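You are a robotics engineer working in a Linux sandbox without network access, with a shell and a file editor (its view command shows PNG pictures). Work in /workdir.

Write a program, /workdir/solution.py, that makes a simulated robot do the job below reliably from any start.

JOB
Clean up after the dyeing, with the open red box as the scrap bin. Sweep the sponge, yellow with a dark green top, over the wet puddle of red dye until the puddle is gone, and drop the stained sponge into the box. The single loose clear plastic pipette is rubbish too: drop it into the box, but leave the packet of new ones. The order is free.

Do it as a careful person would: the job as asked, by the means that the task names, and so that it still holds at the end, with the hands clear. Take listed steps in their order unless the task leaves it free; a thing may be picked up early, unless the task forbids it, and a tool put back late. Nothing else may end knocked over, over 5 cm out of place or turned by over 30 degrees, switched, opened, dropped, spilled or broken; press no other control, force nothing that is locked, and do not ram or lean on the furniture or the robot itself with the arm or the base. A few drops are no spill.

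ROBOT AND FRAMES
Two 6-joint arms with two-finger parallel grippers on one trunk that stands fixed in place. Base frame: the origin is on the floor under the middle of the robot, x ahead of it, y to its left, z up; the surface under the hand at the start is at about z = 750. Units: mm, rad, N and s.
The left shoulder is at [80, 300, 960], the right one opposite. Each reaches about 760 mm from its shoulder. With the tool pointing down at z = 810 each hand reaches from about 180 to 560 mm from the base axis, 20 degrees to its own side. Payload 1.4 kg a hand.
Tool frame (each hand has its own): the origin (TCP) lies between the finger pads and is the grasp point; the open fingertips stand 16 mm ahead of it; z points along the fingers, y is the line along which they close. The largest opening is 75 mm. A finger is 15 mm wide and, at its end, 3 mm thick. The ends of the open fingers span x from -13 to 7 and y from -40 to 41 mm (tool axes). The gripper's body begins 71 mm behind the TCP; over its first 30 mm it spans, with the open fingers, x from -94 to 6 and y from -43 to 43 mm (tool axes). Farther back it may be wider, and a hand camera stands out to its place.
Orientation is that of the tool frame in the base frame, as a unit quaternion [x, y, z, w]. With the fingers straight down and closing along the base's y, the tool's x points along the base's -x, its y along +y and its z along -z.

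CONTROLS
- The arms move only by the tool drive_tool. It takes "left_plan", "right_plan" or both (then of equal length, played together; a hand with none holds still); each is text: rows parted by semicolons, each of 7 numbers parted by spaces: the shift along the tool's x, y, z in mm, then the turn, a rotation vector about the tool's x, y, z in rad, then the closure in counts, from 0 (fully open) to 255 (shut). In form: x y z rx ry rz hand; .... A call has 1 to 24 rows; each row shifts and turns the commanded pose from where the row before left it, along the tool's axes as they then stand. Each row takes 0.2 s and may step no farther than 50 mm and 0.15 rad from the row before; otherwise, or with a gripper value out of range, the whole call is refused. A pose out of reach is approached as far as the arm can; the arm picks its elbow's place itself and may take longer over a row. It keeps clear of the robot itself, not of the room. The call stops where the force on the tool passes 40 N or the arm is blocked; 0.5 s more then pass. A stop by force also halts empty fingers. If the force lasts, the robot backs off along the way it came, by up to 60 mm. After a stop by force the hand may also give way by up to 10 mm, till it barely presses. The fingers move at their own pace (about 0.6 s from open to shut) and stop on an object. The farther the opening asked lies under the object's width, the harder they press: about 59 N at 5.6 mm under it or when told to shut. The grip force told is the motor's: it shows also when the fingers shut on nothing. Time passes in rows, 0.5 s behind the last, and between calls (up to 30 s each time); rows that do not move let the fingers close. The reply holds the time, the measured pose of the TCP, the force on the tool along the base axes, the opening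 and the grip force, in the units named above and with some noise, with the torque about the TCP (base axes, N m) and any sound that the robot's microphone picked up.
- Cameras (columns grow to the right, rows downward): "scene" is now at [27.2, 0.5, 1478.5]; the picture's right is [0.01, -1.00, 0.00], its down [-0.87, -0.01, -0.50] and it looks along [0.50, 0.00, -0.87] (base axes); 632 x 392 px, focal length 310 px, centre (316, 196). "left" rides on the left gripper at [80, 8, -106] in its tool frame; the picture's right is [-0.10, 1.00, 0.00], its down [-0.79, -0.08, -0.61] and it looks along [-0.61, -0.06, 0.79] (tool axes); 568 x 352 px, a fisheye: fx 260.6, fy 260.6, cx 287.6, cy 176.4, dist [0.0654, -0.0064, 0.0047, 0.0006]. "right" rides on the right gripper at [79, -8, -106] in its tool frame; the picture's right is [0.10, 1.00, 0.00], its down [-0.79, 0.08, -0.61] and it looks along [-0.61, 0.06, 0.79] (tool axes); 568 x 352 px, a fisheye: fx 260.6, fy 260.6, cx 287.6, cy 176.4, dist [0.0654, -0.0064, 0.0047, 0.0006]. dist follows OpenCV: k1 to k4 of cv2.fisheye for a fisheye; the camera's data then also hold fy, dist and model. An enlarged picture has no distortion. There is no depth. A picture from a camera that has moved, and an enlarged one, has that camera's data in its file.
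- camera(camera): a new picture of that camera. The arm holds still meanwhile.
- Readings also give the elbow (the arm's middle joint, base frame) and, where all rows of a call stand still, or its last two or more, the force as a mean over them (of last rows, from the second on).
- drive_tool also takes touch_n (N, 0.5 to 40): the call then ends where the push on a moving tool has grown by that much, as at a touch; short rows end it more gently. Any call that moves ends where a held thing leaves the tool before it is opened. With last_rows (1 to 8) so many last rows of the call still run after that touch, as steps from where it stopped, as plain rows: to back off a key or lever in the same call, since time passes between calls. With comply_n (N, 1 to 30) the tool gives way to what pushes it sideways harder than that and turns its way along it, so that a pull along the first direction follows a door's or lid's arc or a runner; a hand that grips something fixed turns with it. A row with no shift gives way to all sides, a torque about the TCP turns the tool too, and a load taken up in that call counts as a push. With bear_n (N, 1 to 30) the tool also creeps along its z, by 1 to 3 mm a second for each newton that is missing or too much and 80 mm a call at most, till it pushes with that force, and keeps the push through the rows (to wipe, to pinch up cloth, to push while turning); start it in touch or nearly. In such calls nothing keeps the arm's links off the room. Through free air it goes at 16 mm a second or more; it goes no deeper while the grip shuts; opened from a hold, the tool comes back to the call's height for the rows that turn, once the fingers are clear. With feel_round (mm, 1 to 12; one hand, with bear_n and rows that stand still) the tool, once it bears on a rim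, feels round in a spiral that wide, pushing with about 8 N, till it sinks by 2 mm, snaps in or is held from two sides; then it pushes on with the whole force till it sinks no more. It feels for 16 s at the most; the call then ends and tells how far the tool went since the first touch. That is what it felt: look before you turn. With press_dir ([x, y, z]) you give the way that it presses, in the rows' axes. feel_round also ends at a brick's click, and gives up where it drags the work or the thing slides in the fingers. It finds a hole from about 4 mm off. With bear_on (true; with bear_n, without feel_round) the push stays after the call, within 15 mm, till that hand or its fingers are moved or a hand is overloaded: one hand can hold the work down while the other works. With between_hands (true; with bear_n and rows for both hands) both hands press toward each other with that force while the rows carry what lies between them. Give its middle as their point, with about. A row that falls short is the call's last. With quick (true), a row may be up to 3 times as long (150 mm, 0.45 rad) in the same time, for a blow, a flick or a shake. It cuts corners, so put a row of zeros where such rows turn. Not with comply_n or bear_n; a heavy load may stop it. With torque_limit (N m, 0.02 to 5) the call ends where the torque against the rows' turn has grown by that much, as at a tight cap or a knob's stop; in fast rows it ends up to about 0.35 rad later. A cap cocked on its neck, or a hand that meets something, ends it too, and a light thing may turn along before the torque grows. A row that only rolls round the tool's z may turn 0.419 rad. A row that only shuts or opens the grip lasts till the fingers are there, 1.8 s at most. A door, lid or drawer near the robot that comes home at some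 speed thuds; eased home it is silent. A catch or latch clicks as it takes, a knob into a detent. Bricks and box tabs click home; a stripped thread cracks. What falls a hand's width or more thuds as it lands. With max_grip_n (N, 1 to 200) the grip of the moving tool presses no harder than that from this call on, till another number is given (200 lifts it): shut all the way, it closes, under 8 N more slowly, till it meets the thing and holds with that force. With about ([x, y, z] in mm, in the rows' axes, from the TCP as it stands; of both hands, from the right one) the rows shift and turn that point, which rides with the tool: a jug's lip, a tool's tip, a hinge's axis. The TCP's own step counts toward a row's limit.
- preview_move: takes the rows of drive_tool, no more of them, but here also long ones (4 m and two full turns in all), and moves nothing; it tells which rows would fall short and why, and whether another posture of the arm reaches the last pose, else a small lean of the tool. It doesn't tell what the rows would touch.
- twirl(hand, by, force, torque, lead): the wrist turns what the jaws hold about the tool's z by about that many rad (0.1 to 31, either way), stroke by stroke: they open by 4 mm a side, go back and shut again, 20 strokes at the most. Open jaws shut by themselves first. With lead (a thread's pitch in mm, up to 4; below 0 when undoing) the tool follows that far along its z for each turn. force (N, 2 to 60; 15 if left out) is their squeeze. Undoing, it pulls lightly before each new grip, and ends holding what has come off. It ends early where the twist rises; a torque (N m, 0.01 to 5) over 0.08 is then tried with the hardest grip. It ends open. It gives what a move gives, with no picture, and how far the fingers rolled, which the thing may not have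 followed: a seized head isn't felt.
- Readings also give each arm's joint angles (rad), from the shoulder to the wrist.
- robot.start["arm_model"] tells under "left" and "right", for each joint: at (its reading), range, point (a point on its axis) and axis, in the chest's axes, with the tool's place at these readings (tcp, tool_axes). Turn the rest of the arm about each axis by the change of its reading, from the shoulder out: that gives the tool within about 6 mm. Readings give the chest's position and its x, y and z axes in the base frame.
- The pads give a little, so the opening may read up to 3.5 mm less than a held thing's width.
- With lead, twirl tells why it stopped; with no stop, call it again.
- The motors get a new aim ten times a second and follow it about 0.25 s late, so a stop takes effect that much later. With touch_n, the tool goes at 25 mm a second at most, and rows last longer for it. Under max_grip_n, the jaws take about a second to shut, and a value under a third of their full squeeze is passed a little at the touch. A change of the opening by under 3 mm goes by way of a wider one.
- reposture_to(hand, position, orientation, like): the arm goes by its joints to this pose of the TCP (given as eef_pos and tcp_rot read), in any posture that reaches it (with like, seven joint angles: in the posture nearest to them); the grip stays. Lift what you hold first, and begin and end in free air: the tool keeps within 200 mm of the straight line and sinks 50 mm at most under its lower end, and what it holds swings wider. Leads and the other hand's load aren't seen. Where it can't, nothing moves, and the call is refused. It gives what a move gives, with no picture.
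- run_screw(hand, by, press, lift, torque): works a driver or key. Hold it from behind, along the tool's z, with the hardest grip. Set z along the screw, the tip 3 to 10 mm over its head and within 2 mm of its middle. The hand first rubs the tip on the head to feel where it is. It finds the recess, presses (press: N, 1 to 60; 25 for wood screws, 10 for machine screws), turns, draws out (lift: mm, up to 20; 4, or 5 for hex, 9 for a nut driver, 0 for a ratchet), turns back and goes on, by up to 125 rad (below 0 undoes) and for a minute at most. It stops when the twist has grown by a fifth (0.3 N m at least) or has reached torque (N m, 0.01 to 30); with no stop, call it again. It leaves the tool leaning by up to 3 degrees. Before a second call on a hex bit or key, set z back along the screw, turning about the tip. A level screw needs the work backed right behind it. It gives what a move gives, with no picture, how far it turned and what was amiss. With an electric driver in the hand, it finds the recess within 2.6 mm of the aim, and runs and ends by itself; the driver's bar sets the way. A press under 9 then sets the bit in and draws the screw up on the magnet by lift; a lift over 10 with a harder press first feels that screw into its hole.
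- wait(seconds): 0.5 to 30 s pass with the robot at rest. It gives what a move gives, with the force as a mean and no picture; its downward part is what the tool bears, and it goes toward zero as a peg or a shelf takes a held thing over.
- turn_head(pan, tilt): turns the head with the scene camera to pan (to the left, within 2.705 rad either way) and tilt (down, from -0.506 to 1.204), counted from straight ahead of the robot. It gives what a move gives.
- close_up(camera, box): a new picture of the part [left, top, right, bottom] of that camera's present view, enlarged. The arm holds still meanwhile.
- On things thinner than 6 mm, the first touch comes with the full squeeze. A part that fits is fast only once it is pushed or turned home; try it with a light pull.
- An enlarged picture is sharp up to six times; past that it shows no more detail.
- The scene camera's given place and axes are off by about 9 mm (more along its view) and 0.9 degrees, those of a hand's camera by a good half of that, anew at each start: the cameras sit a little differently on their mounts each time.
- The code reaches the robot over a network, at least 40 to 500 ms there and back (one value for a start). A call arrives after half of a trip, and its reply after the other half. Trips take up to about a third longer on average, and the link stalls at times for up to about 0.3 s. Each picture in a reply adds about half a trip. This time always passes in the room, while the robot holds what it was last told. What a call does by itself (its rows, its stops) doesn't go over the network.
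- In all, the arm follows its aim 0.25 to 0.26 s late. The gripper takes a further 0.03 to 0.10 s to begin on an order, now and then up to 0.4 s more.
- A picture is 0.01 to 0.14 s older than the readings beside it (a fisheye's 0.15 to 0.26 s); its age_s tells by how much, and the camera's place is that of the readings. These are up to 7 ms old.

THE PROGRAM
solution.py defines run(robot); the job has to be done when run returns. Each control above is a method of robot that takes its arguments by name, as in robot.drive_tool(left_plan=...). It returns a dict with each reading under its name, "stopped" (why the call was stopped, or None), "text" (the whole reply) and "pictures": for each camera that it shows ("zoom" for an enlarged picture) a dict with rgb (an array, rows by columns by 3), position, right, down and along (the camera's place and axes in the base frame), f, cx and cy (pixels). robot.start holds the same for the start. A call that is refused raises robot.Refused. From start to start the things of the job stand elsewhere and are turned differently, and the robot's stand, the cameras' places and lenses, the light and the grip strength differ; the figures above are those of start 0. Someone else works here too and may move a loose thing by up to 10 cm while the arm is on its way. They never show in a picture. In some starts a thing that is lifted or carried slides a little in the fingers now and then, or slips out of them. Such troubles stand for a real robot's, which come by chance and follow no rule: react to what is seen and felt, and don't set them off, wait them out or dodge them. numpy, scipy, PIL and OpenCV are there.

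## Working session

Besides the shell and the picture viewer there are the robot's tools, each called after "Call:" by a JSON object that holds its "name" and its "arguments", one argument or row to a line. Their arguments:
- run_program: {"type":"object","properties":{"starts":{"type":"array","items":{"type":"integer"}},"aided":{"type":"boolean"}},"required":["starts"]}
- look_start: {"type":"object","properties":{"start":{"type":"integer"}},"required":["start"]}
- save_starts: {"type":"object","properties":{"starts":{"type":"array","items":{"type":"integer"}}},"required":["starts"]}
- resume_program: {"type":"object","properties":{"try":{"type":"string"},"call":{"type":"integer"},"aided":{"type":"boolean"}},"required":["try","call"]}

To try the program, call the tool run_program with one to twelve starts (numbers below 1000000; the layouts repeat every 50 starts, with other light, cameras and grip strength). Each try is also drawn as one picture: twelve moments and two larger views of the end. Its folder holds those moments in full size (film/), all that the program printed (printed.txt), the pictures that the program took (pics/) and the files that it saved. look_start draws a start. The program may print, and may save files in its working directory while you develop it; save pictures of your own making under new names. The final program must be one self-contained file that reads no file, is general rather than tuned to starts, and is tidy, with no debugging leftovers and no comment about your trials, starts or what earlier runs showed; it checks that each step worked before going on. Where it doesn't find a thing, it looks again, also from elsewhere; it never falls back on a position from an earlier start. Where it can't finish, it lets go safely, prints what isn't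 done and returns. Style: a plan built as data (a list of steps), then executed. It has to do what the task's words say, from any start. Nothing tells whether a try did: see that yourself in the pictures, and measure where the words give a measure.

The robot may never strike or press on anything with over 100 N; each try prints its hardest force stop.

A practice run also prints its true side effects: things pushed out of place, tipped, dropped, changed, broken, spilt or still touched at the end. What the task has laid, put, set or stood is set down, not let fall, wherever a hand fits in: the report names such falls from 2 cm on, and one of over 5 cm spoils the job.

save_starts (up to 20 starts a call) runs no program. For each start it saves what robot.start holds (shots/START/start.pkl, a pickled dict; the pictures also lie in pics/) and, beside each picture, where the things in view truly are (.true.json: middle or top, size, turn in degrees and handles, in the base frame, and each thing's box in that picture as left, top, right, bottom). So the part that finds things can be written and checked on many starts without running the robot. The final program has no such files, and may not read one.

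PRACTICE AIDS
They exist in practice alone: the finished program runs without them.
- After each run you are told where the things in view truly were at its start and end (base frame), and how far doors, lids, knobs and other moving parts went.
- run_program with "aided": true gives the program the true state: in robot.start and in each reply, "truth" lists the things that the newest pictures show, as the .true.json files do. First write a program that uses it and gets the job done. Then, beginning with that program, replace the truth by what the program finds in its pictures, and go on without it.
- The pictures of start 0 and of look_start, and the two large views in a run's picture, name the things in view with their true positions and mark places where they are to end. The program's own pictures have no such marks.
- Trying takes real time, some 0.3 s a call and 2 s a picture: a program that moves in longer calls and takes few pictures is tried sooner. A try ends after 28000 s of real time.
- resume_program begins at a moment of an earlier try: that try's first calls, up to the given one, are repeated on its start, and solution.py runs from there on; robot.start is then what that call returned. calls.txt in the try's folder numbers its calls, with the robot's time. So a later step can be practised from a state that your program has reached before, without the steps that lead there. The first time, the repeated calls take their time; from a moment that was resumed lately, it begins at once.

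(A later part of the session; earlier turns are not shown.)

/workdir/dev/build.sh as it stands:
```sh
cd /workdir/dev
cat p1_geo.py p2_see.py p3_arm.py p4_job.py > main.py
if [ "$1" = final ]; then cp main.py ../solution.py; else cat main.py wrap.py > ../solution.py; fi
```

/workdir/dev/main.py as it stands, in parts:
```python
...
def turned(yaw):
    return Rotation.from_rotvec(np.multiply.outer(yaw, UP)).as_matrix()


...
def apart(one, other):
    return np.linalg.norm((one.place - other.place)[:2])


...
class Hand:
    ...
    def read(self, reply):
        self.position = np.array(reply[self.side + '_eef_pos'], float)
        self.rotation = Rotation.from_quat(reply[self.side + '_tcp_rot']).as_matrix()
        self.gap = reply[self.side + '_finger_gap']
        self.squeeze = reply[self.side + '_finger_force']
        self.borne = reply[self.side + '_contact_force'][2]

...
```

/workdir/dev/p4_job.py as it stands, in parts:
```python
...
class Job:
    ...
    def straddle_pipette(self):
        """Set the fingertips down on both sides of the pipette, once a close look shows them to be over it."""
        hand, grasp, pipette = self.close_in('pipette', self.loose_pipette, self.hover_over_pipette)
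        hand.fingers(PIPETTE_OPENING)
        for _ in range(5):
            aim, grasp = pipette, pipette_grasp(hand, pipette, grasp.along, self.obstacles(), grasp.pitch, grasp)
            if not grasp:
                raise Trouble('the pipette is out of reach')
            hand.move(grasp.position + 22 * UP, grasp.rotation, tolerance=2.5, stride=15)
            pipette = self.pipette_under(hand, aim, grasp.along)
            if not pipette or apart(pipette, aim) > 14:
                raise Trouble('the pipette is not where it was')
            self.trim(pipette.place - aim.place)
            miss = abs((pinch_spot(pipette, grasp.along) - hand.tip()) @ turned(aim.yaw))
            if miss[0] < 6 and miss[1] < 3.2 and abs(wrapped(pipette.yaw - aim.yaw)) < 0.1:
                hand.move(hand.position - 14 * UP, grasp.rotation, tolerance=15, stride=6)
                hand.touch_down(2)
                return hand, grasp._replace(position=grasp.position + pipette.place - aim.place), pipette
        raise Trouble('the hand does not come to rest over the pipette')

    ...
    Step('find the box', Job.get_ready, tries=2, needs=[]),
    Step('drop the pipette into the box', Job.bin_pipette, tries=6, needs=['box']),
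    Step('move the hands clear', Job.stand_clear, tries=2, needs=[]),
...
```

View /workdir/out/m.png

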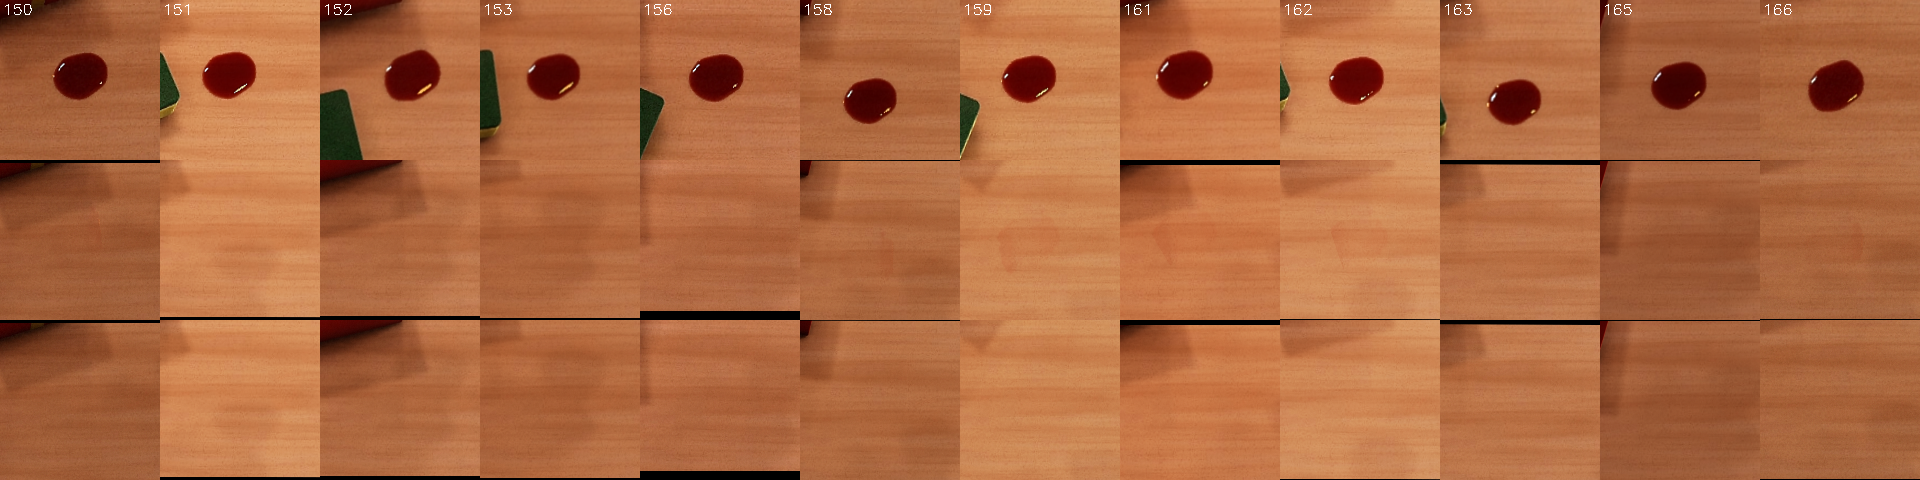

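```bash
cd /workdir/dev && for s in 159 163 165 166; do echo == $s; grep -v "find_box\|find_pot\|plan_drop" ../runs/028_start$s/trace.txt | cut -c1-130 | sed -n '4,/drop the pipette into the box: done/p' | grep -v "None$"; done
```

```text
== 159
11 t8 find_pipette [598.5 231.3 756.3] yaw 34 s 0.910 
12 t8 find_pipette [598.5 231.3 756.3] yaw 34 s 0.940 
12 t8 TAKER left [543. 194. 764.] ypr[34. 27.  0.] cost 49 along -58
16 t28 find_pipette [603.4 208.9 756.3] yaw 32 s 0.765 
22 t35 find_pipette [621.6 178.  756.3] yaw 24 s 0.594 
22 t35 PRINT drop the pipette into the box: the pipette is not where it was
27 t43 find_pipette [620.2 182.7 756.3] yaw 32 s 0.770 
28 t43 find_pipette [620.9 183.1 756.3] yaw 32 s 0.809 
28 t43 TAKER left [561. 152. 763.] ypr[ 32.  30. -24.] cost 135 along -58
33 t62 find_pipette [625.  182.7 756.3] yaw 31 s 0.636 
40 t70 find_pipette [770.5 171.8 756.3] yaw 42 s 0.638 
40 t70 PRINT drop the pipette into the box: the pipette is not where it was
45 t78 find_pipette [626.7 183.9 756.3] yaw 34 s 0.735 
46 t78 find_pipette [626.6 184.1 756.3] yaw 34 s 0.792 
46 t78 TAKER left [569. 150. 764.] ypr[ 34.  27. -18.] cost 108 along -58
51 t98 find_pipette [625.2 185.7 756.3] yaw 33 s 0.705 
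55 t103 find_pipette [627.4 187.5 756.3] yaw 33 s 0.621 
57 t108 GRIP left [569. 154. 764.] ypr[ 33.  27. -18.] cost 61 along -58 at [570. 152. 775.]
58 t109    gap 12.2
58 t109 plan_swing 0.0
63 t114 plan_set_down [483. -24. 764.] ypr[-0. 27.  0.] cost 9 along 0
68 t125 LET GO pipette at [484. -24. 775.] gap 12.2 planned pts [551. -26. 767.]
70 t125    truth pipette [540.0, -17.0, 758.0] gift box [749.0, -130.0, 798.0]
79 t137 find_pipette [553.2 -16.8 756.3] yaw -0 s 0.905 
80 t137 find_pipette [554.  -16.8 756.3] yaw -0 s 0.935 
80 t137 TAKER right [490. -16. 766.] ypr[-0. 15.  0.] cost 11 along -58
84 t163 find_pipette [543.9  -2.  756.3] yaw -3 s 0.863 
88 t167 find_pipette [539.6  -7.5 756.3] yaw -3 s 0.831 
92 t171 find_pipette [543.5  -9.2 756.3] yaw -3 s 0.882 
95 t178 GRIP right [479.  -6. 766.] ypr[-3. 15.  0.] cost 7 along -58 at [481.  -0. 770.]
96 t180    gap 11.8
96 t180 plan_swing 0.0
107 t193 LET GO pipette at [ 713. -135.  865.] gap 11.8 planned pts [ 766. -121.  899.]
109 t193    truth pipette [767.0, -120.0, 875.0] gift box [749.0, -130.0, 798.0]
118 t202 PRINT drop the pipette into the box: done
== 163
11 t10 find_pipette [573.3 267.3 756.3] yaw 34 s 0.892 
12 t10 find_pipette [573.1 267.6 756.3] yaw 34 s 0.940 
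12 t10 TAKER left [521. 234. 767.] ypr[34.  6. -3.] cost 11 along -58
15 t31 find_pipette [603.8 262.1 756.3] yaw 34 s 0.764 
19 t38 find_pipette [573.3 267.3 756.3] yaw 34 s 0.893 
20 t38 find_pipette [573.1 267.6 756.3] yaw 34 s 0.943 
20 t38 TAKER left [521. 234. 767.] ypr[34.  6. -3.] cost 11 along -58
23 t58 find_pipette [603.8 262.1 756.3] yaw 34 s 0.745 
26 t63 find_pipette [618.  232.2 756.3] yaw 33 s 0.607 
26 t63 PRINT drop the pipette into the box: the pipette is not where it was
33 t73 find_pipette [620.1 238.  756.3] yaw 36 s 0.697 
34 t73 find_pipette [619.4 237.9 756.3] yaw 36 s 0.759 
34 t73 TAKER left [657. 269. 765.] ypr[ 36.  24. -12.] cost 93 along 57
38 t94 find_pipette [627.9 237.8 756.3] yaw 37 s 0.684 
42 t100 find_pipette [624.5 237.  756.3] yaw 37 s 0.709 
47 t111 plan_swing -0.4
49 t113 SWUNG at [667. 273. 782.] gap 2.7
56 t124 find_pipette [607.9 256.  756.3] yaw 11 s 0.860 
57 t124 find_pipette [606.4 255.9 756.3] yaw 11 s 0.873 
57 t124 TAKER left [545. 244. 766.] ypr[11.  9.  0.] cost 5 along -58
62 t144 find_pipette [603.5 256.2 756.3] yaw 12 s 0.804 
68 t155 find_pipette [599.3 256.9 756.3] yaw 12 s 0.813 
71 t163 GRIP left [538. 244. 766.] ypr[12.  9.  0.] cost 4 along -58 at [546. 244. 768.]
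72 t165    gap 11.7
72 t165 plan_swing 0.0
83 t181 LET GO pipette at [689.  -5. 876.] gap 11.7 planned pts [731. -27. 918.]
85 t181    truth pipette [728.0, -15.0, 892.0] gift box [730.0, -37.0, 798.0]
94 t193 PRINT drop the pipette into the box: done
== 165
11 t8 find_pipette [494.8 207.  756.3] yaw 33 s 0.916 
12 t8 find_pipette [495.1 207.3 756.3] yaw 33 s 0.948 
12 t8 TAKER left [443. 174. 767.] ypr[33.  6. -3.] cost 12 along -58
15 t27 find_pipette [504.1 204.6 756.3] yaw 33 s 0.764 
20 t33 PRINT drop the pipette into the box: the pipette is not where it was
25 t40 find_pipette [517.1 177.5 756.3] yaw 35 s 0.856 
26 t40 find_pipette [517.3 177.6 756.3] yaw 35 s 0.893 
26 t40 TAKER left [560. 208. 766.] ypr[35.  9. -3.] cost 50 along 57
31 t59 find_pipette [520.5 181.3 756.3] yaw 34 s 0.747 
38 t67 find_pipette [515.  183.3 756.3] yaw 34 s 0.781 
41 t69 find_pipette [516.9 185.4 756.3] yaw 35 s 0.792 
47 t80 plan_swing -0.4
49 t82 SWUNG at [563. 216. 771.] gap 3.3
56 t91 find_pipette [509.6 205.4 756.3] yaw 11 s 0.921 
57 t91 find_pipette [508.9 205.1 756.3] yaw 11 s 0.944 
57 t91 TAKER left [448. 193. 767.] ypr[11.  6. -0.] cost 5 along -58
61 t109 find_pipette [509.7 197.5 756.3] yaw 12 s 0.739 
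65 t116 find_pipette [503.1 199.3 756.3] yaw 12 s 0.820 
68 t120 find_pipette [506.3 199.7 756.3] yaw 12 s 0.785 
71 t126 GRIP left [446. 187. 767.] ypr[12.  6. -0.] cost 5 along -58 at [447. 185. 768.]
72 t127    gap 11.6
72 t127 plan_swing 0.0
78 t137 LET GO pipette at [547. -46. 870.] gap 11.6 planned pts [580. -85. 906.]
80 t137    truth pipette [581.0, -72.0, 887.0] gift box [565.0, -71.0, 798.0]
89 t146 PRINT drop the pipette into the box: done
== 166
11 t8 find_pipette [533.8 212.6 756.3] yaw 33 s 0.908 
12 t8 find_pipette [533.7 212.8 756.3] yaw 33 s 0.941 
12 t8 TAKER left [482. 180. 767.] ypr[33.  6. -3.] cost 12 along -58
16 t29 find_pipette [537.8 213.8 756.3] yaw 36 s 0.766 
19 t33 PRINT drop the pipette into the box: the pipette is not where it was
24 t40 find_pipette [551.1 186.6 756.3] yaw 34 s 0.724 
25 t40 find_pipette [550.3 186.4 756.3] yaw 34 s 0.746 
25 t40 TAKER left [592. 217. 766.] ypr[34. 12. -9.] cost 65 along 57
30 t60 find_pipette [551.9 178.  756.3] yaw 37 s 0.633 
38 t68 find_pipette [553.4 178.7 756.3] yaw 37 s 0.653 
44 t79 plan_swing -0.4
46 t81 SWUNG at [596. 212. 768.] gap 4.9
53 t90 find_pipette [547.3 191.9 756.3] yaw 12 s 0.875 
54 t90 find_pipette [546.9 191.8 756.3] yaw 12 s 0.882 
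54 t90 TAKER left [481. 178. 764.] ypr[12. 27.  0.] cost 46 along -58
59 t115 find_pipette [542.8 199.7 756.3] yaw 15 s 0.770 
63 t122 find_pipette [543.8 202.1 756.3] yaw 15 s 0.719 
66 t128 GRIP left [479. 185. 764.] ypr[15. 27.  0.] cost 7 along -58 at [484. 183. 762.]
67 t130    gap 11.6
67 t130 plan_swing 0.0
72 t137 plan_set_down [ 410. -144.  763.] ypr[-0. 33.  0.] cost 16 along 0
76 t148 LET GO pipette at [ 410. -145.  765.] gap 11.6 planned pts [ 477. -145.  763.]
78 t148    truth pipette [477.0, -154.0, 762.0] gift box [707.0, -107.0, 798.0]
88 t161 find_pipette [ 472.7 -147.2  756.3] yaw -2 s 0.877 
89 t161 find_pipette [ 472.4 -146.9  756.3] yaw -2 s 0.924 
89 t161 TAKER right [ 411. -145.  767.] ypr[-2.  6.  0.] cost 5 along -58
93 t187 find_pipette [ 477.4 -153.3  756.3] yaw -2 s 0.867 
99 t194 find_pipette [ 478.6 -154.   756.3] yaw -2 s 0.906 
102 t201 GRIP right [ 417. -152.  767.] ypr[-2.  6.  0.] cost 5 along -58 at [ 421. -148.  766.]
103 t203    gap 11.8
103 t203 plan_swing 0.0
109 t213 LET GO pipette at [ 685. -142.  870.] gap 11.8 planned pts [ 711. -100.  909.]
111 t213    truth pipette [708.0, -101.0, 904.0] gift box [707.0, -107.0, 798.0]
120 t223 PRINT drop the pipette into the box: done
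```

```bash
cd /workdir/dev && python - <<'EOF'
s=open('p4_job.py').read()
s=s.replace('''            if not pipette or apart(pipette, aim) > 14:
''','''            if not pipette or (abs((pipette.place - aim.place) @ turned(aim.yaw))[:2] > [22, 14]).any():
''')
s=s.replace("Job.bin_pipette, tries=6","Job.bin_pipette, tries=8")
open('p4_job.py','w').write(s)
EOF
sh build.sh; python -c "import main"
```

```text
(no output)
```

Call:
{"name": "run_program", "arguments": {
  "starts": [168,169,170,171,174,175,176,178,179,181,182,185],
  "aided": true
}}

```text
start 168: the program ran to its end; ended at 294 s after 164 calls; force stops 0; side effects: none; picture: runs/029_start168/film.png
truly, at the start (base frame, mm): sponge middle [441.0, 16.0, 766.0]; gift box middle [662.0, -8.0, 798.0], turned 3.0 degrees; pipette middle [544.0, 262.0, 758.0], turned 33.0 degrees; place mat middle [527.0, 299.0, 751.0], turned -90.0 degrees; spice mould middle [475.0, 425.0, 760.0], turned -90.0 degrees; wooden wick holder middle [548.0, 285.0, 752.0], turned 38.0 degrees; square glass middle [560.0, 351.0, 780.0], turned -93.0 degrees; melting pot middle [538.0, 168.0, 773.0], turned -89.0 degrees; paper cup middle [592.0, 439.0, 796.0], turned 108.0 degrees; long candle wick middle [632.0, 334.0, 757.0], turned -85.0 degrees; fragrance bottle cap middle [617.0, 504.0, 806.0], turned -98.0 degrees; fragrance bottle middle [617.0, 504.0, 780.0], turned -98.0 degrees; short candle wick middle [730.0, -305.0, 756.0], turned 6.0 degrees; short candle wick middle [730.0, -280.0, 756.0], turned 3.0 degrees; short candle wick middle [730.0, -254.0, 756.0], turned 0.0 degrees; candle tin middle [700.0, -480.0, 773.0], turned -90.0 degrees
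truly, at the end (base frame, mm): sponge middle [670.0, 1.0, 778.0]; gift box middle [662.0, -8.0, 798.0], turned 3.0 degrees; pipette middle [662.0, -9.0, 761.0], turned -42.0 degrees; spice mould middle [475.0, 424.0, 760.0], turned -90.0 degrees; square glass middle [560.0, 349.0, 780.0], turned -92.0 degrees; paper cup middle [592.0, 437.0, 796.0], turned 108.0 degrees; place mat middle [528.0, 298.0, 751.0], turned -90.0 degrees; paper towel middle [471.0, 694.0, 751.0], its own corners [[362.0, 583.0, 754.0], [578.0, 581.0, 753.0], [580.0, 806.0, 757.0], [364.0, 808.0, 754.0]], 100% lying open; fragrance bottle cap middle [617.0, 503.0, 806.0], turned -98.0 degrees; wooden wick holder middle [550.0, 283.0, 752.0], turned 39.0 degrees; paper towel middle [481.0, 705.0, 750.0], its own corners [[421.0, 562.0, 750.0], [627.0, 652.0, 750.0], [541.0, 849.0, 752.0], [335.0, 759.0, 748.0]], 100% lying open; fragrance bottle middle [617.0, 503.0, 780.0], turned -98.0 degrees; long candle wick middle [633.0, 333.0, 757.0], turned -85.0 degrees; melting pot middle [540.0, 168.0, 773.0], turned -89.0 degrees
find the box: done
drop the pipette into the box: done
move the hands clear: done
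wipe up the puddle: done
drop the sponge into the box: done
move the hands clear: done

start 169: the program ran to its end; ended at 298 s after 162 calls; force stops 0; side effects: none; picture: runs/029_start169/film.png
truly, at the start (base frame, mm): sponge middle [421.0, -101.0, 766.0]; gift box middle [688.0, -218.0, 798.0], turned 170.0 degrees; pipette middle [544.0, 162.0, 758.0], turned 33.0 degrees; spice mould middle [475.0, 325.0, 760.0], turned -90.0 degrees; square glass middle [560.0, 251.0, 780.0], turned -93.0 degrees; place mat middle [527.0, 199.0, 751.0], turned -90.0 degrees; paper cup middle [592.0, 339.0, 796.0], turned 108.0 degrees; wooden wick holder middle [548.0, 185.0, 752.0], turned 38.0 degrees; long candle wick middle [632.0, 234.0, 757.0], turned -85.0 degrees; melting pot middle [538.0, 68.0, 773.0], turned -89.0 degrees; paper towel middle [471.0, 594.0, 751.0], its own corners [[362.0, 483.0, 754.0], [578.0, 481.0, 753.0], [580.0, 706.0, 757.0], [364.0, 708.0, 754.0]], 100% lying open; paper towel middle [481.0, 605.0, 750.0], its own corners [[421.0, 462.0, 750.0], [627.0, 552.0, 750.0], [541.0, 749.0, 752.0], [335.0, 659.0, 748.0]], 100% lying open; short candle wick middle [730.0, -405.0, 756.0], turned 6.0 degrees; leaf mould middle [758.0, 315.0, 755.0], turned -50.0 degrees; christmas mould middle [754.0, 367.0, 778.0], turned -104.0 degrees; oval dish middle [767.0, 384.0, 770.0], turned -100.0 degrees
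truly, at the end (base frame, mm): sponge middle [731.0, -188.0, 776.0]; gift box middle [717.0, -211.0, 799.0], turned 170.0 degrees; pipette middle [721.0, -205.0, 760.0], turned 37.0 degrees; spice mould middle [475.0, 327.0, 760.0], turned -91.0 degrees; paper towel middle [471.0, 594.0, 751.0], its own corners [[362.0, 483.0, 754.0], [578.0, 481.0, 753.0], [580.0, 706.0, 757.0], [364.0, 708.0, 754.0]], 100% lying open; paper towel middle [481.0, 605.0, 750.0], its own corners [[421.0, 462.0, 750.0], [627.0, 552.0, 750.0], [541.0, 749.0, 752.0], [335.0, 659.0, 748.0]], 100% lying open; paper cup middle [592.0, 340.0, 796.0], turned 108.0 degrees; fragrance bottle cap middle [617.0, 405.0, 806.0], turned -98.0 degrees; fragrance bottle middle [617.0, 405.0, 780.0], turned -98.0 degrees; square glass middle [560.0, 252.0, 780.0], turned -93.0 degrees; place mat middle [527.0, 201.0, 751.0], turned -90.0 degrees; wooden wick holder middle [551.0, 187.0, 752.0], turned 40.0 degrees; long candle wick middle [632.0, 236.0, 757.0], turned -85.0 degrees
find the box: done
drop the pipette into the box: done
move the hands clear: done
wipe up the puddle: done
drop the sponge into the box: done
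move the hands clear: done

start 170: the program ran to its end; ended at 334 s after 156 calls; force stops 0; side effects: none; picture: runs/029_start170/film.png
truly, at the start (base frame, mm): sponge middle [387.0, -87.0, 766.0]; gift box middle [541.0, 6.0, 798.0], turned 92.0 degrees; pipette middle [544.0, 262.0, 758.0], turned 33.0 degrees; place mat middle [527.0, 299.0, 751.0], turned -90.0 degrees; spice mould middle [475.0, 425.0, 760.0], turned -90.0 degrees; wooden wick holder middle [548.0, 285.0, 752.0], turned 38.0 degrees; square glass middle [560.0, 351.0, 780.0], turned -93.0 degrees; melting pot middle [538.0, 168.0, 773.0], turned -89.0 degrees; paper cup middle [592.0, 439.0, 796.0], turned 108.0 degrees; long candle wick middle [632.0, 334.0, 757.0], turned -85.0 degrees; fragrance bottle cap middle [617.0, 504.0, 806.0], turned -98.0 degrees; fragrance bottle middle [617.0, 504.0, 780.0], turned -98.0 degrees; short candle wick middle [730.0, -305.0, 756.0], turned 6.0 degrees; short candle wick middle [730.0, -280.0, 756.0], turned 3.0 degrees; short candle wick middle [730.0, -254.0, 756.0], turned 0.0 degrees; candle tin middle [700.0, -480.0, 773.0], turned -90.0 degrees
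truly, at the end (base frame, mm): sponge middle [534.0, -3.0, 776.0]; gift box middle [541.0, 5.0, 798.0], turned 91.0 degrees; pipette middle [549.0, 3.0, 761.0], turned -47.0 degrees; spice mould middle [477.0, 422.0, 760.0], turned -90.0 degrees; square glass middle [561.0, 349.0, 780.0], turned -92.0 degrees; paper cup middle [593.0, 436.0, 796.0], turned 108.0 degrees; place mat middle [529.0, 296.0, 751.0], turned -90.0 degrees; paper towel middle [471.0, 694.0, 751.0], its own corners [[362.0, 583.0, 754.0], [578.0, 581.0, 753.0], [580.0, 806.0, 757.0], [364.0, 808.0, 754.0]], 100% lying open; wooden wick holder middle [551.0, 282.0, 752.0], turned 39.0 degrees; fragrance bottle cap middle [618.0, 502.0, 806.0], turned -98.0 degrees; paper towel middle [481.0, 705.0, 750.0], its own corners [[421.0, 562.0, 750.0], [627.0, 652.0, 750.0], [541.0, 849.0, 752.0], [335.0, 759.0, 748.0]], 100% lying open; fragrance bottle middle [618.0, 502.0, 780.0], turned -98.0 degrees; long candle wick middle [634.0, 332.0, 757.0], turned -85.0 degrees; melting pot middle [541.0, 167.0, 773.0], turned -89.0 degrees
find the box: done
drop the pipette into the box: the pipette is not where it was
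drop the pipette into the box: done
move the hands clear: done
wipe up the puddle: done
drop the sponge into the box: done
move the hands clear: done

start 171: the program ran to its end; ended at 297 s after 154 calls; force stops 0; side effects: none; picture: runs/029_start171/film.png
truly, at the start (base frame, mm): sponge middle [395.0, -113.0, 766.0]; gift box middle [709.0, -178.0, 798.0], turned -106.0 degrees; pipette middle [544.0, 162.0, 758.0], turned 33.0 degrees; spice mould middle [475.0, 325.0, 760.0], turned -90.0 degrees; square glass middle [560.0, 251.0, 780.0], turned -93.0 degrees; place mat middle [527.0, 199.0, 751.0], turned -90.0 degrees; paper cup middle [592.0, 339.0, 796.0], turned 108.0 degrees; wooden wick holder middle [548.0, 185.0, 752.0], turned 38.0 degrees; long candle wick middle [632.0, 234.0, 757.0], turned -85.0 degrees; melting pot middle [538.0, 68.0, 773.0], turned -89.0 degrees; paper towel middle [471.0, 594.0, 751.0], its own corners [[362.0, 483.0, 754.0], [578.0, 481.0, 753.0], [580.0, 706.0, 757.0], [364.0, 708.0, 754.0]], 100% lying open; paper towel middle [481.0, 605.0, 750.0], its own corners [[421.0, 462.0, 750.0], [627.0, 552.0, 750.0], [541.0, 749.0, 752.0], [335.0, 659.0, 748.0]], 100% lying open; short candle wick middle [730.0, -354.0, 756.0], turned 0.0 degrees; short candle wick middle [730.0, -380.0, 756.0], turned 3.0 degrees; short candle wick middle [730.0, -405.0, 756.0], turned 6.0 degrees; leaf mould middle [758.0, 315.0, 755.0], turned -50.0 degrees
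truly, at the end (base frame, mm): sponge middle [719.0, -183.0, 777.0]; gift box middle [709.0, -178.0, 798.0], turned -106.0 degrees; pipette middle [707.0, -172.0, 761.0], turned 29.0 degrees; spice mould middle [475.0, 325.0, 760.0], turned -90.0 degrees; paper towel middle [471.0, 594.0, 751.0], its own corners [[362.0, 483.0, 754.0], [578.0, 481.0, 753.0], [580.0, 706.0, 757.0], [364.0, 708.0, 754.0]], 100% lying open; paper towel middle [481.0, 605.0, 750.0], its own corners [[421.0, 462.0, 750.0], [627.0, 552.0, 750.0], [541.0, 749.0, 752.0], [335.0, 659.0, 748.0]], 100% lying open; paper cup middle [592.0, 339.0, 796.0], turned 108.0 degrees; fragrance bottle cap middle [617.0, 404.0, 806.0], turned -98.0 degrees; square glass middle [560.0, 251.0, 780.0], turned -92.0 degrees; fragrance bottle middle [617.0, 404.0, 780.0], turned -98.0 degrees; place mat middle [527.0, 199.0, 751.0], turned -90.0 degrees; wooden wick holder middle [549.0, 185.0, 752.0], turned 38.0 degrees; long candle wick middle [632.0, 234.0, 757.0], turned -85.0 degrees
find the box: done
drop the pipette into the box: done
move the hands clear: done
wipe up the puddle: done
drop the sponge into the box: done
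move the hands clear: done

start 174: the program ran to its end; ended at 255 s after 123 calls; force stops 0; side effects: none; picture: runs/029_start174/film.png
truly, at the start (base frame, mm): sponge middle [425.0, -97.0, 766.0]; gift box middle [650.0, -120.0, 798.0], turned -155.0 degrees; pipette middle [544.0, 212.0, 758.0], turned 33.0 degrees; spice mould middle [475.0, 375.0, 760.0], turned -90.0 degrees; place mat middle [527.0, 249.0, 751.0], turned -90.0 degrees; square glass middle [560.0, 301.0, 780.0], turned -93.0 degrees; wooden wick holder middle [548.0, 235.0, 752.0], turned 38.0 degrees; paper cup middle [592.0, 389.0, 796.0], turned 108.0 degrees; melting pot middle [538.0, 118.0, 773.0], turned -89.0 degrees; long candle wick middle [632.0, 284.0, 757.0], turned -85.0 degrees; short candle wick middle [730.0, -304.0, 756.0], turned 0.0 degrees; short candle wick middle [730.0, -330.0, 756.0], turned 3.0 degrees; short candle wick middle [730.0, -355.0, 756.0], turned 6.0 degrees; paper towel middle [471.0, 644.0, 751.0], its own corners [[362.0, 533.0, 754.0], [578.0, 531.0, 753.0], [580.0, 756.0, 757.0], [364.0, 758.0, 754.0]], 100% lying open; wooden wick holder middle [740.0, -415.0, 751.0], turned -2.0 degrees; taper candle middle [763.0, 197.0, 962.0], turned -90.0 degrees
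truly, at the end (base frame, mm): sponge middle [652.0, -137.0, 777.0]; gift box middle [650.0, -120.0, 798.0], turned -155.0 degrees; pipette middle [655.0, -125.0, 761.0], turned -18.0 degrees; spice mould middle [475.0, 373.0, 760.0], turned -90.0 degrees; paper towel middle [471.0, 644.0, 751.0], its own corners [[362.0, 533.0, 754.0], [578.0, 531.0, 753.0], [580.0, 756.0, 757.0], [364.0, 758.0, 754.0]], 100% lying open; paper towel middle [481.0, 655.0, 750.0], its own corners [[421.0, 512.0, 750.0], [627.0, 602.0, 750.0], [541.0, 799.0, 752.0], [335.0, 709.0, 748.0]], 100% lying open; paper cup middle [592.0, 387.0, 796.0], turned 108.0 degrees; square glass middle [560.0, 299.0, 780.0], turned -92.0 degrees; fragrance bottle cap middle [617.0, 452.0, 806.0], turned -98.0 degrees; place mat middle [528.0, 248.0, 751.0], turned -90.0 degrees; fragrance bottle middle [617.0, 452.0, 780.0], turned -98.0 degrees; wooden wick holder middle [550.0, 233.0, 752.0], turned 39.0 degrees; long candle wick middle [633.0, 283.0, 757.0], turned -84.0 degrees
find the box: done
drop the pipette into the box: done
move the hands clear: done
wipe up the puddle: done
drop the sponge into the box: done
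move the hands clear: done

start 175: the program ran to its end; ended at 242 s after 121 calls; force stops 0; side effects: none; picture: runs/029_start175/film.png
truly, at the start (base frame, mm): sponge middle [367.0, -119.0, 766.0]; gift box middle [601.0, -105.0, 798.0], turned 44.0 degrees; pipette middle [494.0, 212.0, 758.0], turned 33.0 degrees; spice mould middle [425.0, 375.0, 760.0], turned -90.0 degrees; square glass middle [510.0, 301.0, 780.0], turned -93.0 degrees; place mat middle [477.0, 249.0, 751.0], turned -90.0 degrees; wooden wick holder middle [498.0, 235.0, 752.0], turned 38.0 degrees; paper cup middle [542.0, 389.0, 796.0], turned 108.0 degrees; long candle wick middle [582.0, 284.0, 757.0], turned -85.0 degrees; melting pot middle [488.0, 118.0, 773.0], turned -89.0 degrees; short candle wick middle [680.0, -304.0, 756.0], turned 0.0 degrees; short candle wick middle [680.0, -330.0, 756.0], turned 3.0 degrees; short candle wick middle [680.0, -355.0, 756.0], turned 6.0 degrees; taper candle middle [713.0, 197.0, 962.0], turned -90.0 degrees; leaf mould middle [708.0, 365.0, 755.0], turned -50.0 degrees; wooden wick holder middle [690.0, -415.0, 751.0], turned -2.0 degrees
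truly, at the end (base frame, mm): sponge middle [592.0, -112.0, 778.0]; gift box middle [601.0, -105.0, 798.0], turned 44.0 degrees; pipette middle [600.0, -102.0, 760.0], turned 2.0 degrees; spice mould middle [425.0, 374.0, 760.0], turned -90.0 degrees; paper cup middle [542.0, 388.0, 796.0], turned 108.0 degrees; paper towel middle [421.0, 644.0, 751.0], its own corners [[312.0, 533.0, 754.0], [528.0, 531.0, 753.0], [530.0, 756.0, 757.0], [314.0, 758.0, 754.0]], 100% lying open; square glass middle [510.0, 299.0, 780.0], turned -92.0 degrees; fragrance bottle cap middle [567.0, 453.0, 806.0], turned -98.0 degrees; paper towel middle [431.0, 655.0, 750.0], its own corners [[371.0, 512.0, 750.0], [577.0, 602.0, 750.0], [491.0, 799.0, 752.0], [285.0, 709.0, 748.0]], 100% lying open; fragrance bottle middle [567.0, 453.0, 780.0], turned -98.0 degrees; place mat middle [478.0, 248.0, 751.0], turned -90.0 degrees; wooden wick holder middle [499.0, 234.0, 752.0], turned 39.0 degrees; long candle wick middle [583.0, 283.0, 757.0], turned -85.0 degrees; candle tin middle [650.0, -530.0, 773.0], turned -90.0 degrees; melting pot middle [489.0, 118.0, 773.0], turned -89.0 degrees; short candle wick middle [680.0, -355.0, 756.0], turned 6.0 degrees
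find the box: done
drop the pipette into the box: done
move the hands clear: done
wipe up the puddle: done
drop the sponge into the box: done
move the hands clear: done

start 176: the program ran to its end; ended at 293 s after 142 calls; force stops 0; side effects: none; picture: runs/029_start176/film.png
truly, at the start (base frame, mm): sponge middle [455.0, -109.0, 766.0]; gift box middle [659.0, -69.0, 798.0], turned 127.0 degrees; pipette middle [544.0, 212.0, 758.0], turned 33.0 degrees; spice mould middle [475.0, 375.0, 760.0], turned -90.0 degrees; place mat middle [527.0, 249.0, 751.0], turned -90.0 degrees; square glass middle [560.0, 301.0, 780.0], turned -93.0 degrees; wooden wick holder middle [548.0, 235.0, 752.0], turned 38.0 degrees; paper cup middle [592.0, 389.0, 796.0], turned 108.0 degrees; melting pot middle [538.0, 118.0, 773.0], turned -89.0 degrees; long candle wick middle [632.0, 284.0, 757.0], turned -85.0 degrees; short candle wick middle [730.0, -304.0, 756.0], turned 0.0 degrees; short candle wick middle [730.0, -330.0, 756.0], turned 3.0 degrees; short candle wick middle [730.0, -355.0, 756.0], turned 6.0 degrees; paper towel middle [471.0, 644.0, 751.0], its own corners [[362.0, 533.0, 754.0], [578.0, 531.0, 753.0], [580.0, 756.0, 757.0], [364.0, 758.0, 754.0]], 100% lying open; wooden wick holder middle [740.0, -415.0, 751.0], turned -2.0 degrees; taper candle middle [763.0, 197.0, 962.0], turned -90.0 degrees
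truly, at the end (base frame, mm): sponge middle [660.0, -50.0, 778.0]; gift box middle [659.0, -69.0, 798.0], turned 127.0 degrees; pipette middle [667.0, -65.0, 761.0], turned -11.0 degrees; spice mould middle [476.0, 371.0, 760.0], turned -90.0 degrees; paper towel middle [471.0, 644.0, 751.0], its own corners [[362.0, 533.0, 754.0], [578.0, 531.0, 753.0], [580.0, 756.0, 757.0], [364.0, 758.0, 754.0]], 100% lying open; paper towel middle [481.0, 655.0, 750.0], its own corners [[421.0, 512.0, 750.0], [627.0, 602.0, 750.0], [541.0, 799.0, 752.0], [335.0, 709.0, 748.0]], 100% lying open; paper cup middle [593.0, 386.0, 796.0], turned 108.0 degrees; square glass middle [561.0, 298.0, 780.0], turned -92.0 degrees; fragrance bottle cap middle [618.0, 451.0, 806.0], turned -98.0 degrees; place mat middle [530.0, 246.0, 751.0], turned -90.0 degrees; fragrance bottle middle [618.0, 451.0, 780.0], turned -98.0 degrees; wooden wick holder middle [551.0, 232.0, 752.0], turned 39.0 degrees; long candle wick middle [634.0, 282.0, 757.0], turned -84.0 degrees
find the box: done
drop the pipette into the box: done
move the hands clear: done
wipe up the puddle: done
drop the sponge into the box: done
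move the hands clear: done

start 178: the program ran to its end; ended at 254 s after 135 calls; force stops 0; side effects: none; picture: runs/029_start178/film.png
truly, at the start (base frame, mm): sponge middle [341.0, -100.0, 766.0]; gift box middle [634.0, -104.0, 798.0], turned -165.0 degrees; pipette middle [494.0, 212.0, 758.0], turned 33.0 degrees; spice mould middle [425.0, 375.0, 760.0], turned -90.0 degrees; square glass middle [510.0, 301.0, 780.0], turned -93.0 degrees; place mat middle [477.0, 249.0, 751.0], turned -90.0 degrees; wooden wick holder middle [498.0, 235.0, 752.0], turned 38.0 degrees; paper cup middle [542.0, 389.0, 796.0], turned 108.0 degrees; long candle wick middle [582.0, 284.0, 757.0], turned -85.0 degrees; melting pot middle [488.0, 118.0, 773.0], turned -89.0 degrees; fragrance bottle cap middle [567.0, 454.0, 806.0], turned -98.0 degrees; fragrance bottle middle [567.0, 454.0, 780.0], turned -98.0 degrees; short candle wick middle [680.0, -304.0, 756.0], turned 0.0 degrees; short candle wick middle [680.0, -330.0, 756.0], turned 3.0 degrees; short candle wick middle [680.0, -355.0, 756.0], turned 6.0 degrees; taper candle middle [713.0, 197.0, 962.0], turned -90.0 degrees
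truly, at the end (base frame, mm): sponge middle [644.0, -100.0, 778.0]; gift box middle [634.0, -104.0, 798.0], turned -165.0 degrees; pipette middle [641.0, -104.0, 761.0], turned -33.0 degrees; spice mould middle [425.0, 375.0, 760.0], turned -90.0 degrees; paper cup middle [542.0, 389.0, 796.0], turned 108.0 degrees; paper towel middle [421.0, 644.0, 751.0], its own corners [[312.0, 533.0, 754.0], [528.0, 531.0, 753.0], [530.0, 756.0, 757.0], [314.0, 758.0, 754.0]], 100% lying open; square glass middle [510.0, 300.0, 780.0], turned -92.0 degrees; fragrance bottle cap middle [567.0, 454.0, 806.0], turned -98.0 degrees; paper towel middle [431.0, 655.0, 750.0], its own corners [[371.0, 512.0, 750.0], [577.0, 602.0, 750.0], [491.0, 799.0, 752.0], [285.0, 709.0, 748.0]], 100% lying open; place mat middle [477.0, 249.0, 751.0], turned -90.0 degrees; fragrance bottle middle [567.0, 454.0, 780.0], turned -98.0 degrees; wooden wick holder middle [499.0, 235.0, 752.0], turned 38.0 degrees; long candle wick middle [582.0, 284.0, 757.0], turned -85.0 degrees; candle tin middle [650.0, -530.0, 773.0], turned -90.0 degrees; melting pot middle [488.0, 118.0, 773.0], turned -89.0 degrees; short candle wick middle [680.0, -355.0, 756.0], turned 6.0 degrees
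find the box: done
drop the pipette into the box: done
move the hands clear: done
wipe up the puddle: done
drop the sponge into the box: done
move the hands clear: done

start 179: the program ran to its end; ended at 336 s after 216 calls; force stops 0; side effects: none; picture: runs/029_start179/film.png
truly, at the start (base frame, mm): sponge middle [409.0, -28.0, 766.0]; gift box middle [690.0, -126.0, 798.0], turned -148.0 degrees; pipette middle [544.0, 212.0, 758.0], turned 33.0 degrees; spice mould middle [475.0, 375.0, 760.0], turned -90.0 degrees; place mat middle [527.0, 249.0, 751.0], turned -90.0 degrees; square glass middle [560.0, 301.0, 780.0], turned -93.0 degrees; wooden wick holder middle [548.0, 235.0, 752.0], turned 38.0 degrees; paper cup middle [592.0, 389.0, 796.0], turned 108.0 degrees; melting pot middle [538.0, 118.0, 773.0], turned -89.0 degrees; long candle wick middle [632.0, 284.0, 757.0], turned -85.0 degrees; short candle wick middle [730.0, -304.0, 756.0], turned 0.0 degrees; short candle wick middle [730.0, -330.0, 756.0], turned 3.0 degrees; short candle wick middle [730.0, -355.0, 756.0], turned 6.0 degrees; paper towel middle [471.0, 644.0, 751.0], its own corners [[362.0, 533.0, 754.0], [578.0, 531.0, 753.0], [580.0, 756.0, 757.0], [364.0, 758.0, 754.0]], 100% lying open; wooden wick holder middle [740.0, -415.0, 751.0], turned -2.0 degrees; taper candle middle [763.0, 197.0, 962.0], turned -90.0 degrees
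truly, at the end (base frame, mm): sponge middle [687.0, -113.0, 794.0]; gift box middle [690.0, -125.0, 798.0], turned -147.0 degrees; pipette middle [693.0, -127.0, 757.0], turned -14.0 degrees; spice mould middle [476.0, 371.0, 760.0], turned -90.0 degrees; paper towel middle [471.0, 644.0, 751.0], its own corners [[362.0, 533.0, 754.0], [578.0, 531.0, 753.0], [580.0, 756.0, 757.0], [364.0, 758.0, 754.0]], 100% lying open; paper towel middle [481.0, 655.0, 750.0], its own corners [[421.0, 512.0, 750.0], [627.0, 602.0, 750.0], [541.0, 799.0, 752.0], [335.0, 709.0, 748.0]], 100% lying open; paper cup middle [593.0, 385.0, 796.0], turned 108.0 degrees; square glass middle [561.0, 297.0, 780.0], turned -92.0 degrees; fragrance bottle cap middle [618.0, 450.0, 806.0], turned -98.0 degrees; place mat middle [530.0, 245.0, 751.0], turned -90.0 degrees; fragrance bottle middle [618.0, 450.0, 780.0], turned -98.0 degrees; wooden wick holder middle [551.0, 232.0, 752.0], turned 39.0 degrees; long candle wick middle [634.0, 281.0, 757.0], turned -84.0 degrees
find the box: done
drop the pipette into the box: done
move the hands clear: done
wipe up the puddle: done
drop the sponge into the box: the sponge lies outside the box
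drop the sponge into the box: the box is not to be seen
drop the sponge into the box: the box is not to be seen
drop the sponge into the box: the box is not to be seen
drop the sponge into the box: the box is not to be seen
drop the sponge into the box: the box is not to be seen
drop the sponge into the box: NOT DONE
move the hands clear: done

start 181: the program ran to its end; ended at 381 s after 190 calls; force stops 0; side effects: none; picture: runs/029_start181/film.png
truly, at the start (base frame, mm): sponge middle [510.0, -82.0, 766.0]; gift box middle [681.0, -127.0, 798.0], turned -109.0 degrees; pipette middle [544.0, 212.0, 758.0], turned 33.0 degrees; spice mould middle [475.0, 375.0, 760.0], turned -90.0 degrees; place mat middle [527.0, 249.0, 751.0], turned -90.0 degrees; square glass middle [560.0, 301.0, 780.0], turned -93.0 degrees; wooden wick holder middle [548.0, 235.0, 752.0], turned 38.0 degrees; paper cup middle [592.0, 389.0, 796.0], turned 108.0 degrees; melting pot middle [538.0, 118.0, 773.0], turned -89.0 degrees; long candle wick middle [632.0, 284.0, 757.0], turned -85.0 degrees; short candle wick middle [730.0, -304.0, 756.0], turned 0.0 degrees; short candle wick middle [730.0, -330.0, 756.0], turned 3.0 degrees; short candle wick middle [730.0, -355.0, 756.0], turned 6.0 degrees; paper towel middle [471.0, 644.0, 751.0], its own corners [[362.0, 533.0, 754.0], [578.0, 531.0, 753.0], [580.0, 756.0, 757.0], [364.0, 758.0, 754.0]], 100% lying open; wooden wick holder middle [740.0, -415.0, 751.0], turned -2.0 degrees; taper candle middle [763.0, 197.0, 962.0], turned -90.0 degrees
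truly, at the end (base frame, mm): sponge middle [676.0, -126.0, 777.0]; gift box middle [681.0, -127.0, 798.0], turned -109.0 degrees; pipette middle [686.0, -126.0, 760.0], turned 115.0 degrees; spice mould middle [476.0, 373.0, 760.0], turned -90.0 degrees; paper towel middle [471.0, 644.0, 751.0], its own corners [[362.0, 533.0, 754.0], [578.0, 531.0, 753.0], [580.0, 756.0, 757.0], [364.0, 758.0, 754.0]], 100% lying open; paper towel middle [481.0, 655.0, 750.0], its own corners [[421.0, 512.0, 750.0], [627.0, 602.0, 750.0], [541.0, 799.0, 752.0], [335.0, 709.0, 748.0]], 100% lying open; paper cup middle [593.0, 388.0, 796.0], turned 108.0 degrees; square glass middle [561.0, 299.0, 780.0], turned -92.0 degrees; fragrance bottle cap middle [618.0, 453.0, 806.0], turned -98.0 degrees; place mat middle [529.0, 248.0, 751.0], turned -90.0 degrees; fragrance bottle middle [618.0, 453.0, 780.0], turned -98.0 degrees; wooden wick holder middle [551.0, 234.0, 752.0], turned 39.0 degrees; long candle wick middle [634.0, 283.0, 757.0], turned -84.0 degrees
find the box: done
drop the pipette into the box: done
move the hands clear: done
wipe up the puddle: done
drop the sponge into the box: done
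move the hands clear: done

start 182: the program ran to its end; ended at 307 s after 173 calls; force stops 0; side effects: none; picture: runs/029_start182/film.png
truly, at the start (base frame, mm): sponge middle [501.0, -5.0, 766.0]; gift box middle [699.0, -87.0, 798.0], turned 74.0 degrees; pipette middle [544.0, 262.0, 758.0], turned 33.0 degrees; place mat middle [527.0, 299.0, 751.0], turned -90.0 degrees; spice mould middle [475.0, 425.0, 760.0], turned -90.0 degrees; wooden wick holder middle [548.0, 285.0, 752.0], turned 38.0 degrees; square glass middle [560.0, 351.0, 780.0], turned -93.0 degrees; melting pot middle [538.0, 168.0, 773.0], turned -89.0 degrees; paper cup middle [592.0, 439.0, 796.0], turned 108.0 degrees; long candle wick middle [632.0, 334.0, 757.0], turned -85.0 degrees; fragrance bottle cap middle [617.0, 504.0, 806.0], turned -98.0 degrees; fragrance bottle middle [617.0, 504.0, 780.0], turned -98.0 degrees; short candle wick middle [730.0, -305.0, 756.0], turned 6.0 degrees; short candle wick middle [730.0, -280.0, 756.0], turned 3.0 degrees; short candle wick middle [730.0, -254.0, 756.0], turned 0.0 degrees; candle tin middle [700.0, -480.0, 773.0], turned -90.0 degrees
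truly, at the end (base frame, mm): sponge middle [712.0, -85.0, 796.0]; gift box middle [699.0, -87.0, 798.0], turned 74.0 degrees; pipette middle [702.0, -91.0, 760.0], turned -65.0 degrees; spice mould middle [474.0, 428.0, 760.0], turned -91.0 degrees; square glass middle [559.0, 352.0, 780.0], turned -93.0 degrees; place mat middle [526.0, 302.0, 751.0], turned -90.0 degrees; paper cup middle [591.0, 441.0, 796.0], turned 108.0 degrees; wooden wick holder middle [548.0, 287.0, 752.0], turned 38.0 degrees; paper towel middle [471.0, 694.0, 751.0], its own corners [[362.0, 583.0, 754.0], [578.0, 581.0, 753.0], [580.0, 806.0, 757.0], [364.0, 808.0, 754.0]], 100% lying open; fragrance bottle cap middle [617.0, 506.0, 806.0], turned -98.0 degrees; paper towel middle [481.0, 705.0, 750.0], its own corners [[421.0, 562.0, 750.0], [627.0, 652.0, 750.0], [541.0, 849.0, 752.0], [335.0, 759.0, 748.0]], 100% lying open; fragrance bottle middle [617.0, 506.0, 780.0], turned -98.0 degrees; long candle wick middle [631.0, 336.0, 757.0], turned -85.0 degrees; melting pot middle [537.0, 172.0, 773.0], turned -89.0 degrees
find the box: done
drop the pipette into the box: the left hand does not get where it should
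drop the pipette into the box: done
move the hands clear: done
wipe up the puddle: done
drop the sponge into the box: done
move the hands clear: done

start 185: the program ran to its end; ended at 307 s after 167 calls; force stops 0; side effects: none; picture: runs/029_start185/film.png
truly, at the start (base frame, mm): sponge middle [513.0, -94.0, 766.0]; gift box middle [717.0, -128.0, 798.0], turned -25.0 degrees; pipette middle [544.0, 162.0, 758.0], turned 33.0 degrees; spice mould middle [475.0, 325.0, 760.0], turned -90.0 degrees; square glass middle [560.0, 251.0, 780.0], turned -93.0 degrees; place mat middle [527.0, 199.0, 751.0], turned -90.0 degrees; paper cup middle [592.0, 339.0, 796.0], turned 108.0 degrees; wooden wick holder middle [548.0, 185.0, 752.0], turned 38.0 degrees; long candle wick middle [632.0, 234.0, 757.0], turned -85.0 degrees; melting pot middle [538.0, 68.0, 773.0], turned -89.0 degrees; paper towel middle [471.0, 594.0, 751.0], its own corners [[362.0, 483.0, 754.0], [578.0, 481.0, 753.0], [580.0, 706.0, 757.0], [364.0, 708.0, 754.0]], 100% lying open; paper towel middle [481.0, 605.0, 750.0], its own corners [[421.0, 462.0, 750.0], [627.0, 552.0, 750.0], [541.0, 749.0, 752.0], [335.0, 659.0, 748.0]], 100% lying open; short candle wick middle [730.0, -354.0, 756.0], turned 0.0 degrees; short candle wick middle [730.0, -380.0, 756.0], turned 3.0 degrees; short candle wick middle [730.0, -405.0, 756.0], turned 6.0 degrees; leaf mould middle [758.0, 315.0, 755.0], turned -50.0 degrees
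truly, at the end (base frame, mm): sponge middle [716.0, -117.0, 776.0]; gift box middle [717.0, -128.0, 798.0], turned -26.0 degrees; pipette middle [714.0, -131.0, 761.0], turned 20.0 degrees; spice mould middle [476.0, 324.0, 760.0], turned -90.0 degrees; paper towel middle [471.0, 594.0, 751.0], its own corners [[362.0, 483.0, 754.0], [578.0, 481.0, 753.0], [580.0, 706.0, 757.0], [364.0, 708.0, 754.0]], 100% lying open; paper towel middle [481.0, 605.0, 750.0], its own corners [[421.0, 462.0, 750.0], [627.0, 552.0, 750.0], [541.0, 749.0, 752.0], [335.0, 659.0, 748.0]], 100% lying open; paper cup middle [592.0, 338.0, 796.0], turned 108.0 degrees; fragrance bottle cap middle [617.0, 403.0, 806.0], turned -98.0 degrees; fragrance bottle middle [617.0, 403.0, 780.0], turned -98.0 degrees; square glass middle [561.0, 250.0, 780.0], turned -92.0 degrees; place mat middle [528.0, 199.0, 751.0], turned -90.0 degrees; wooden wick holder middle [550.0, 184.0, 752.0], turned 39.0 degrees
find the box: done
drop the pipette into the box: done
move the hands clear: done
wipe up the puddle: done
drop the sponge into the box: done
move the hands clear: done
```

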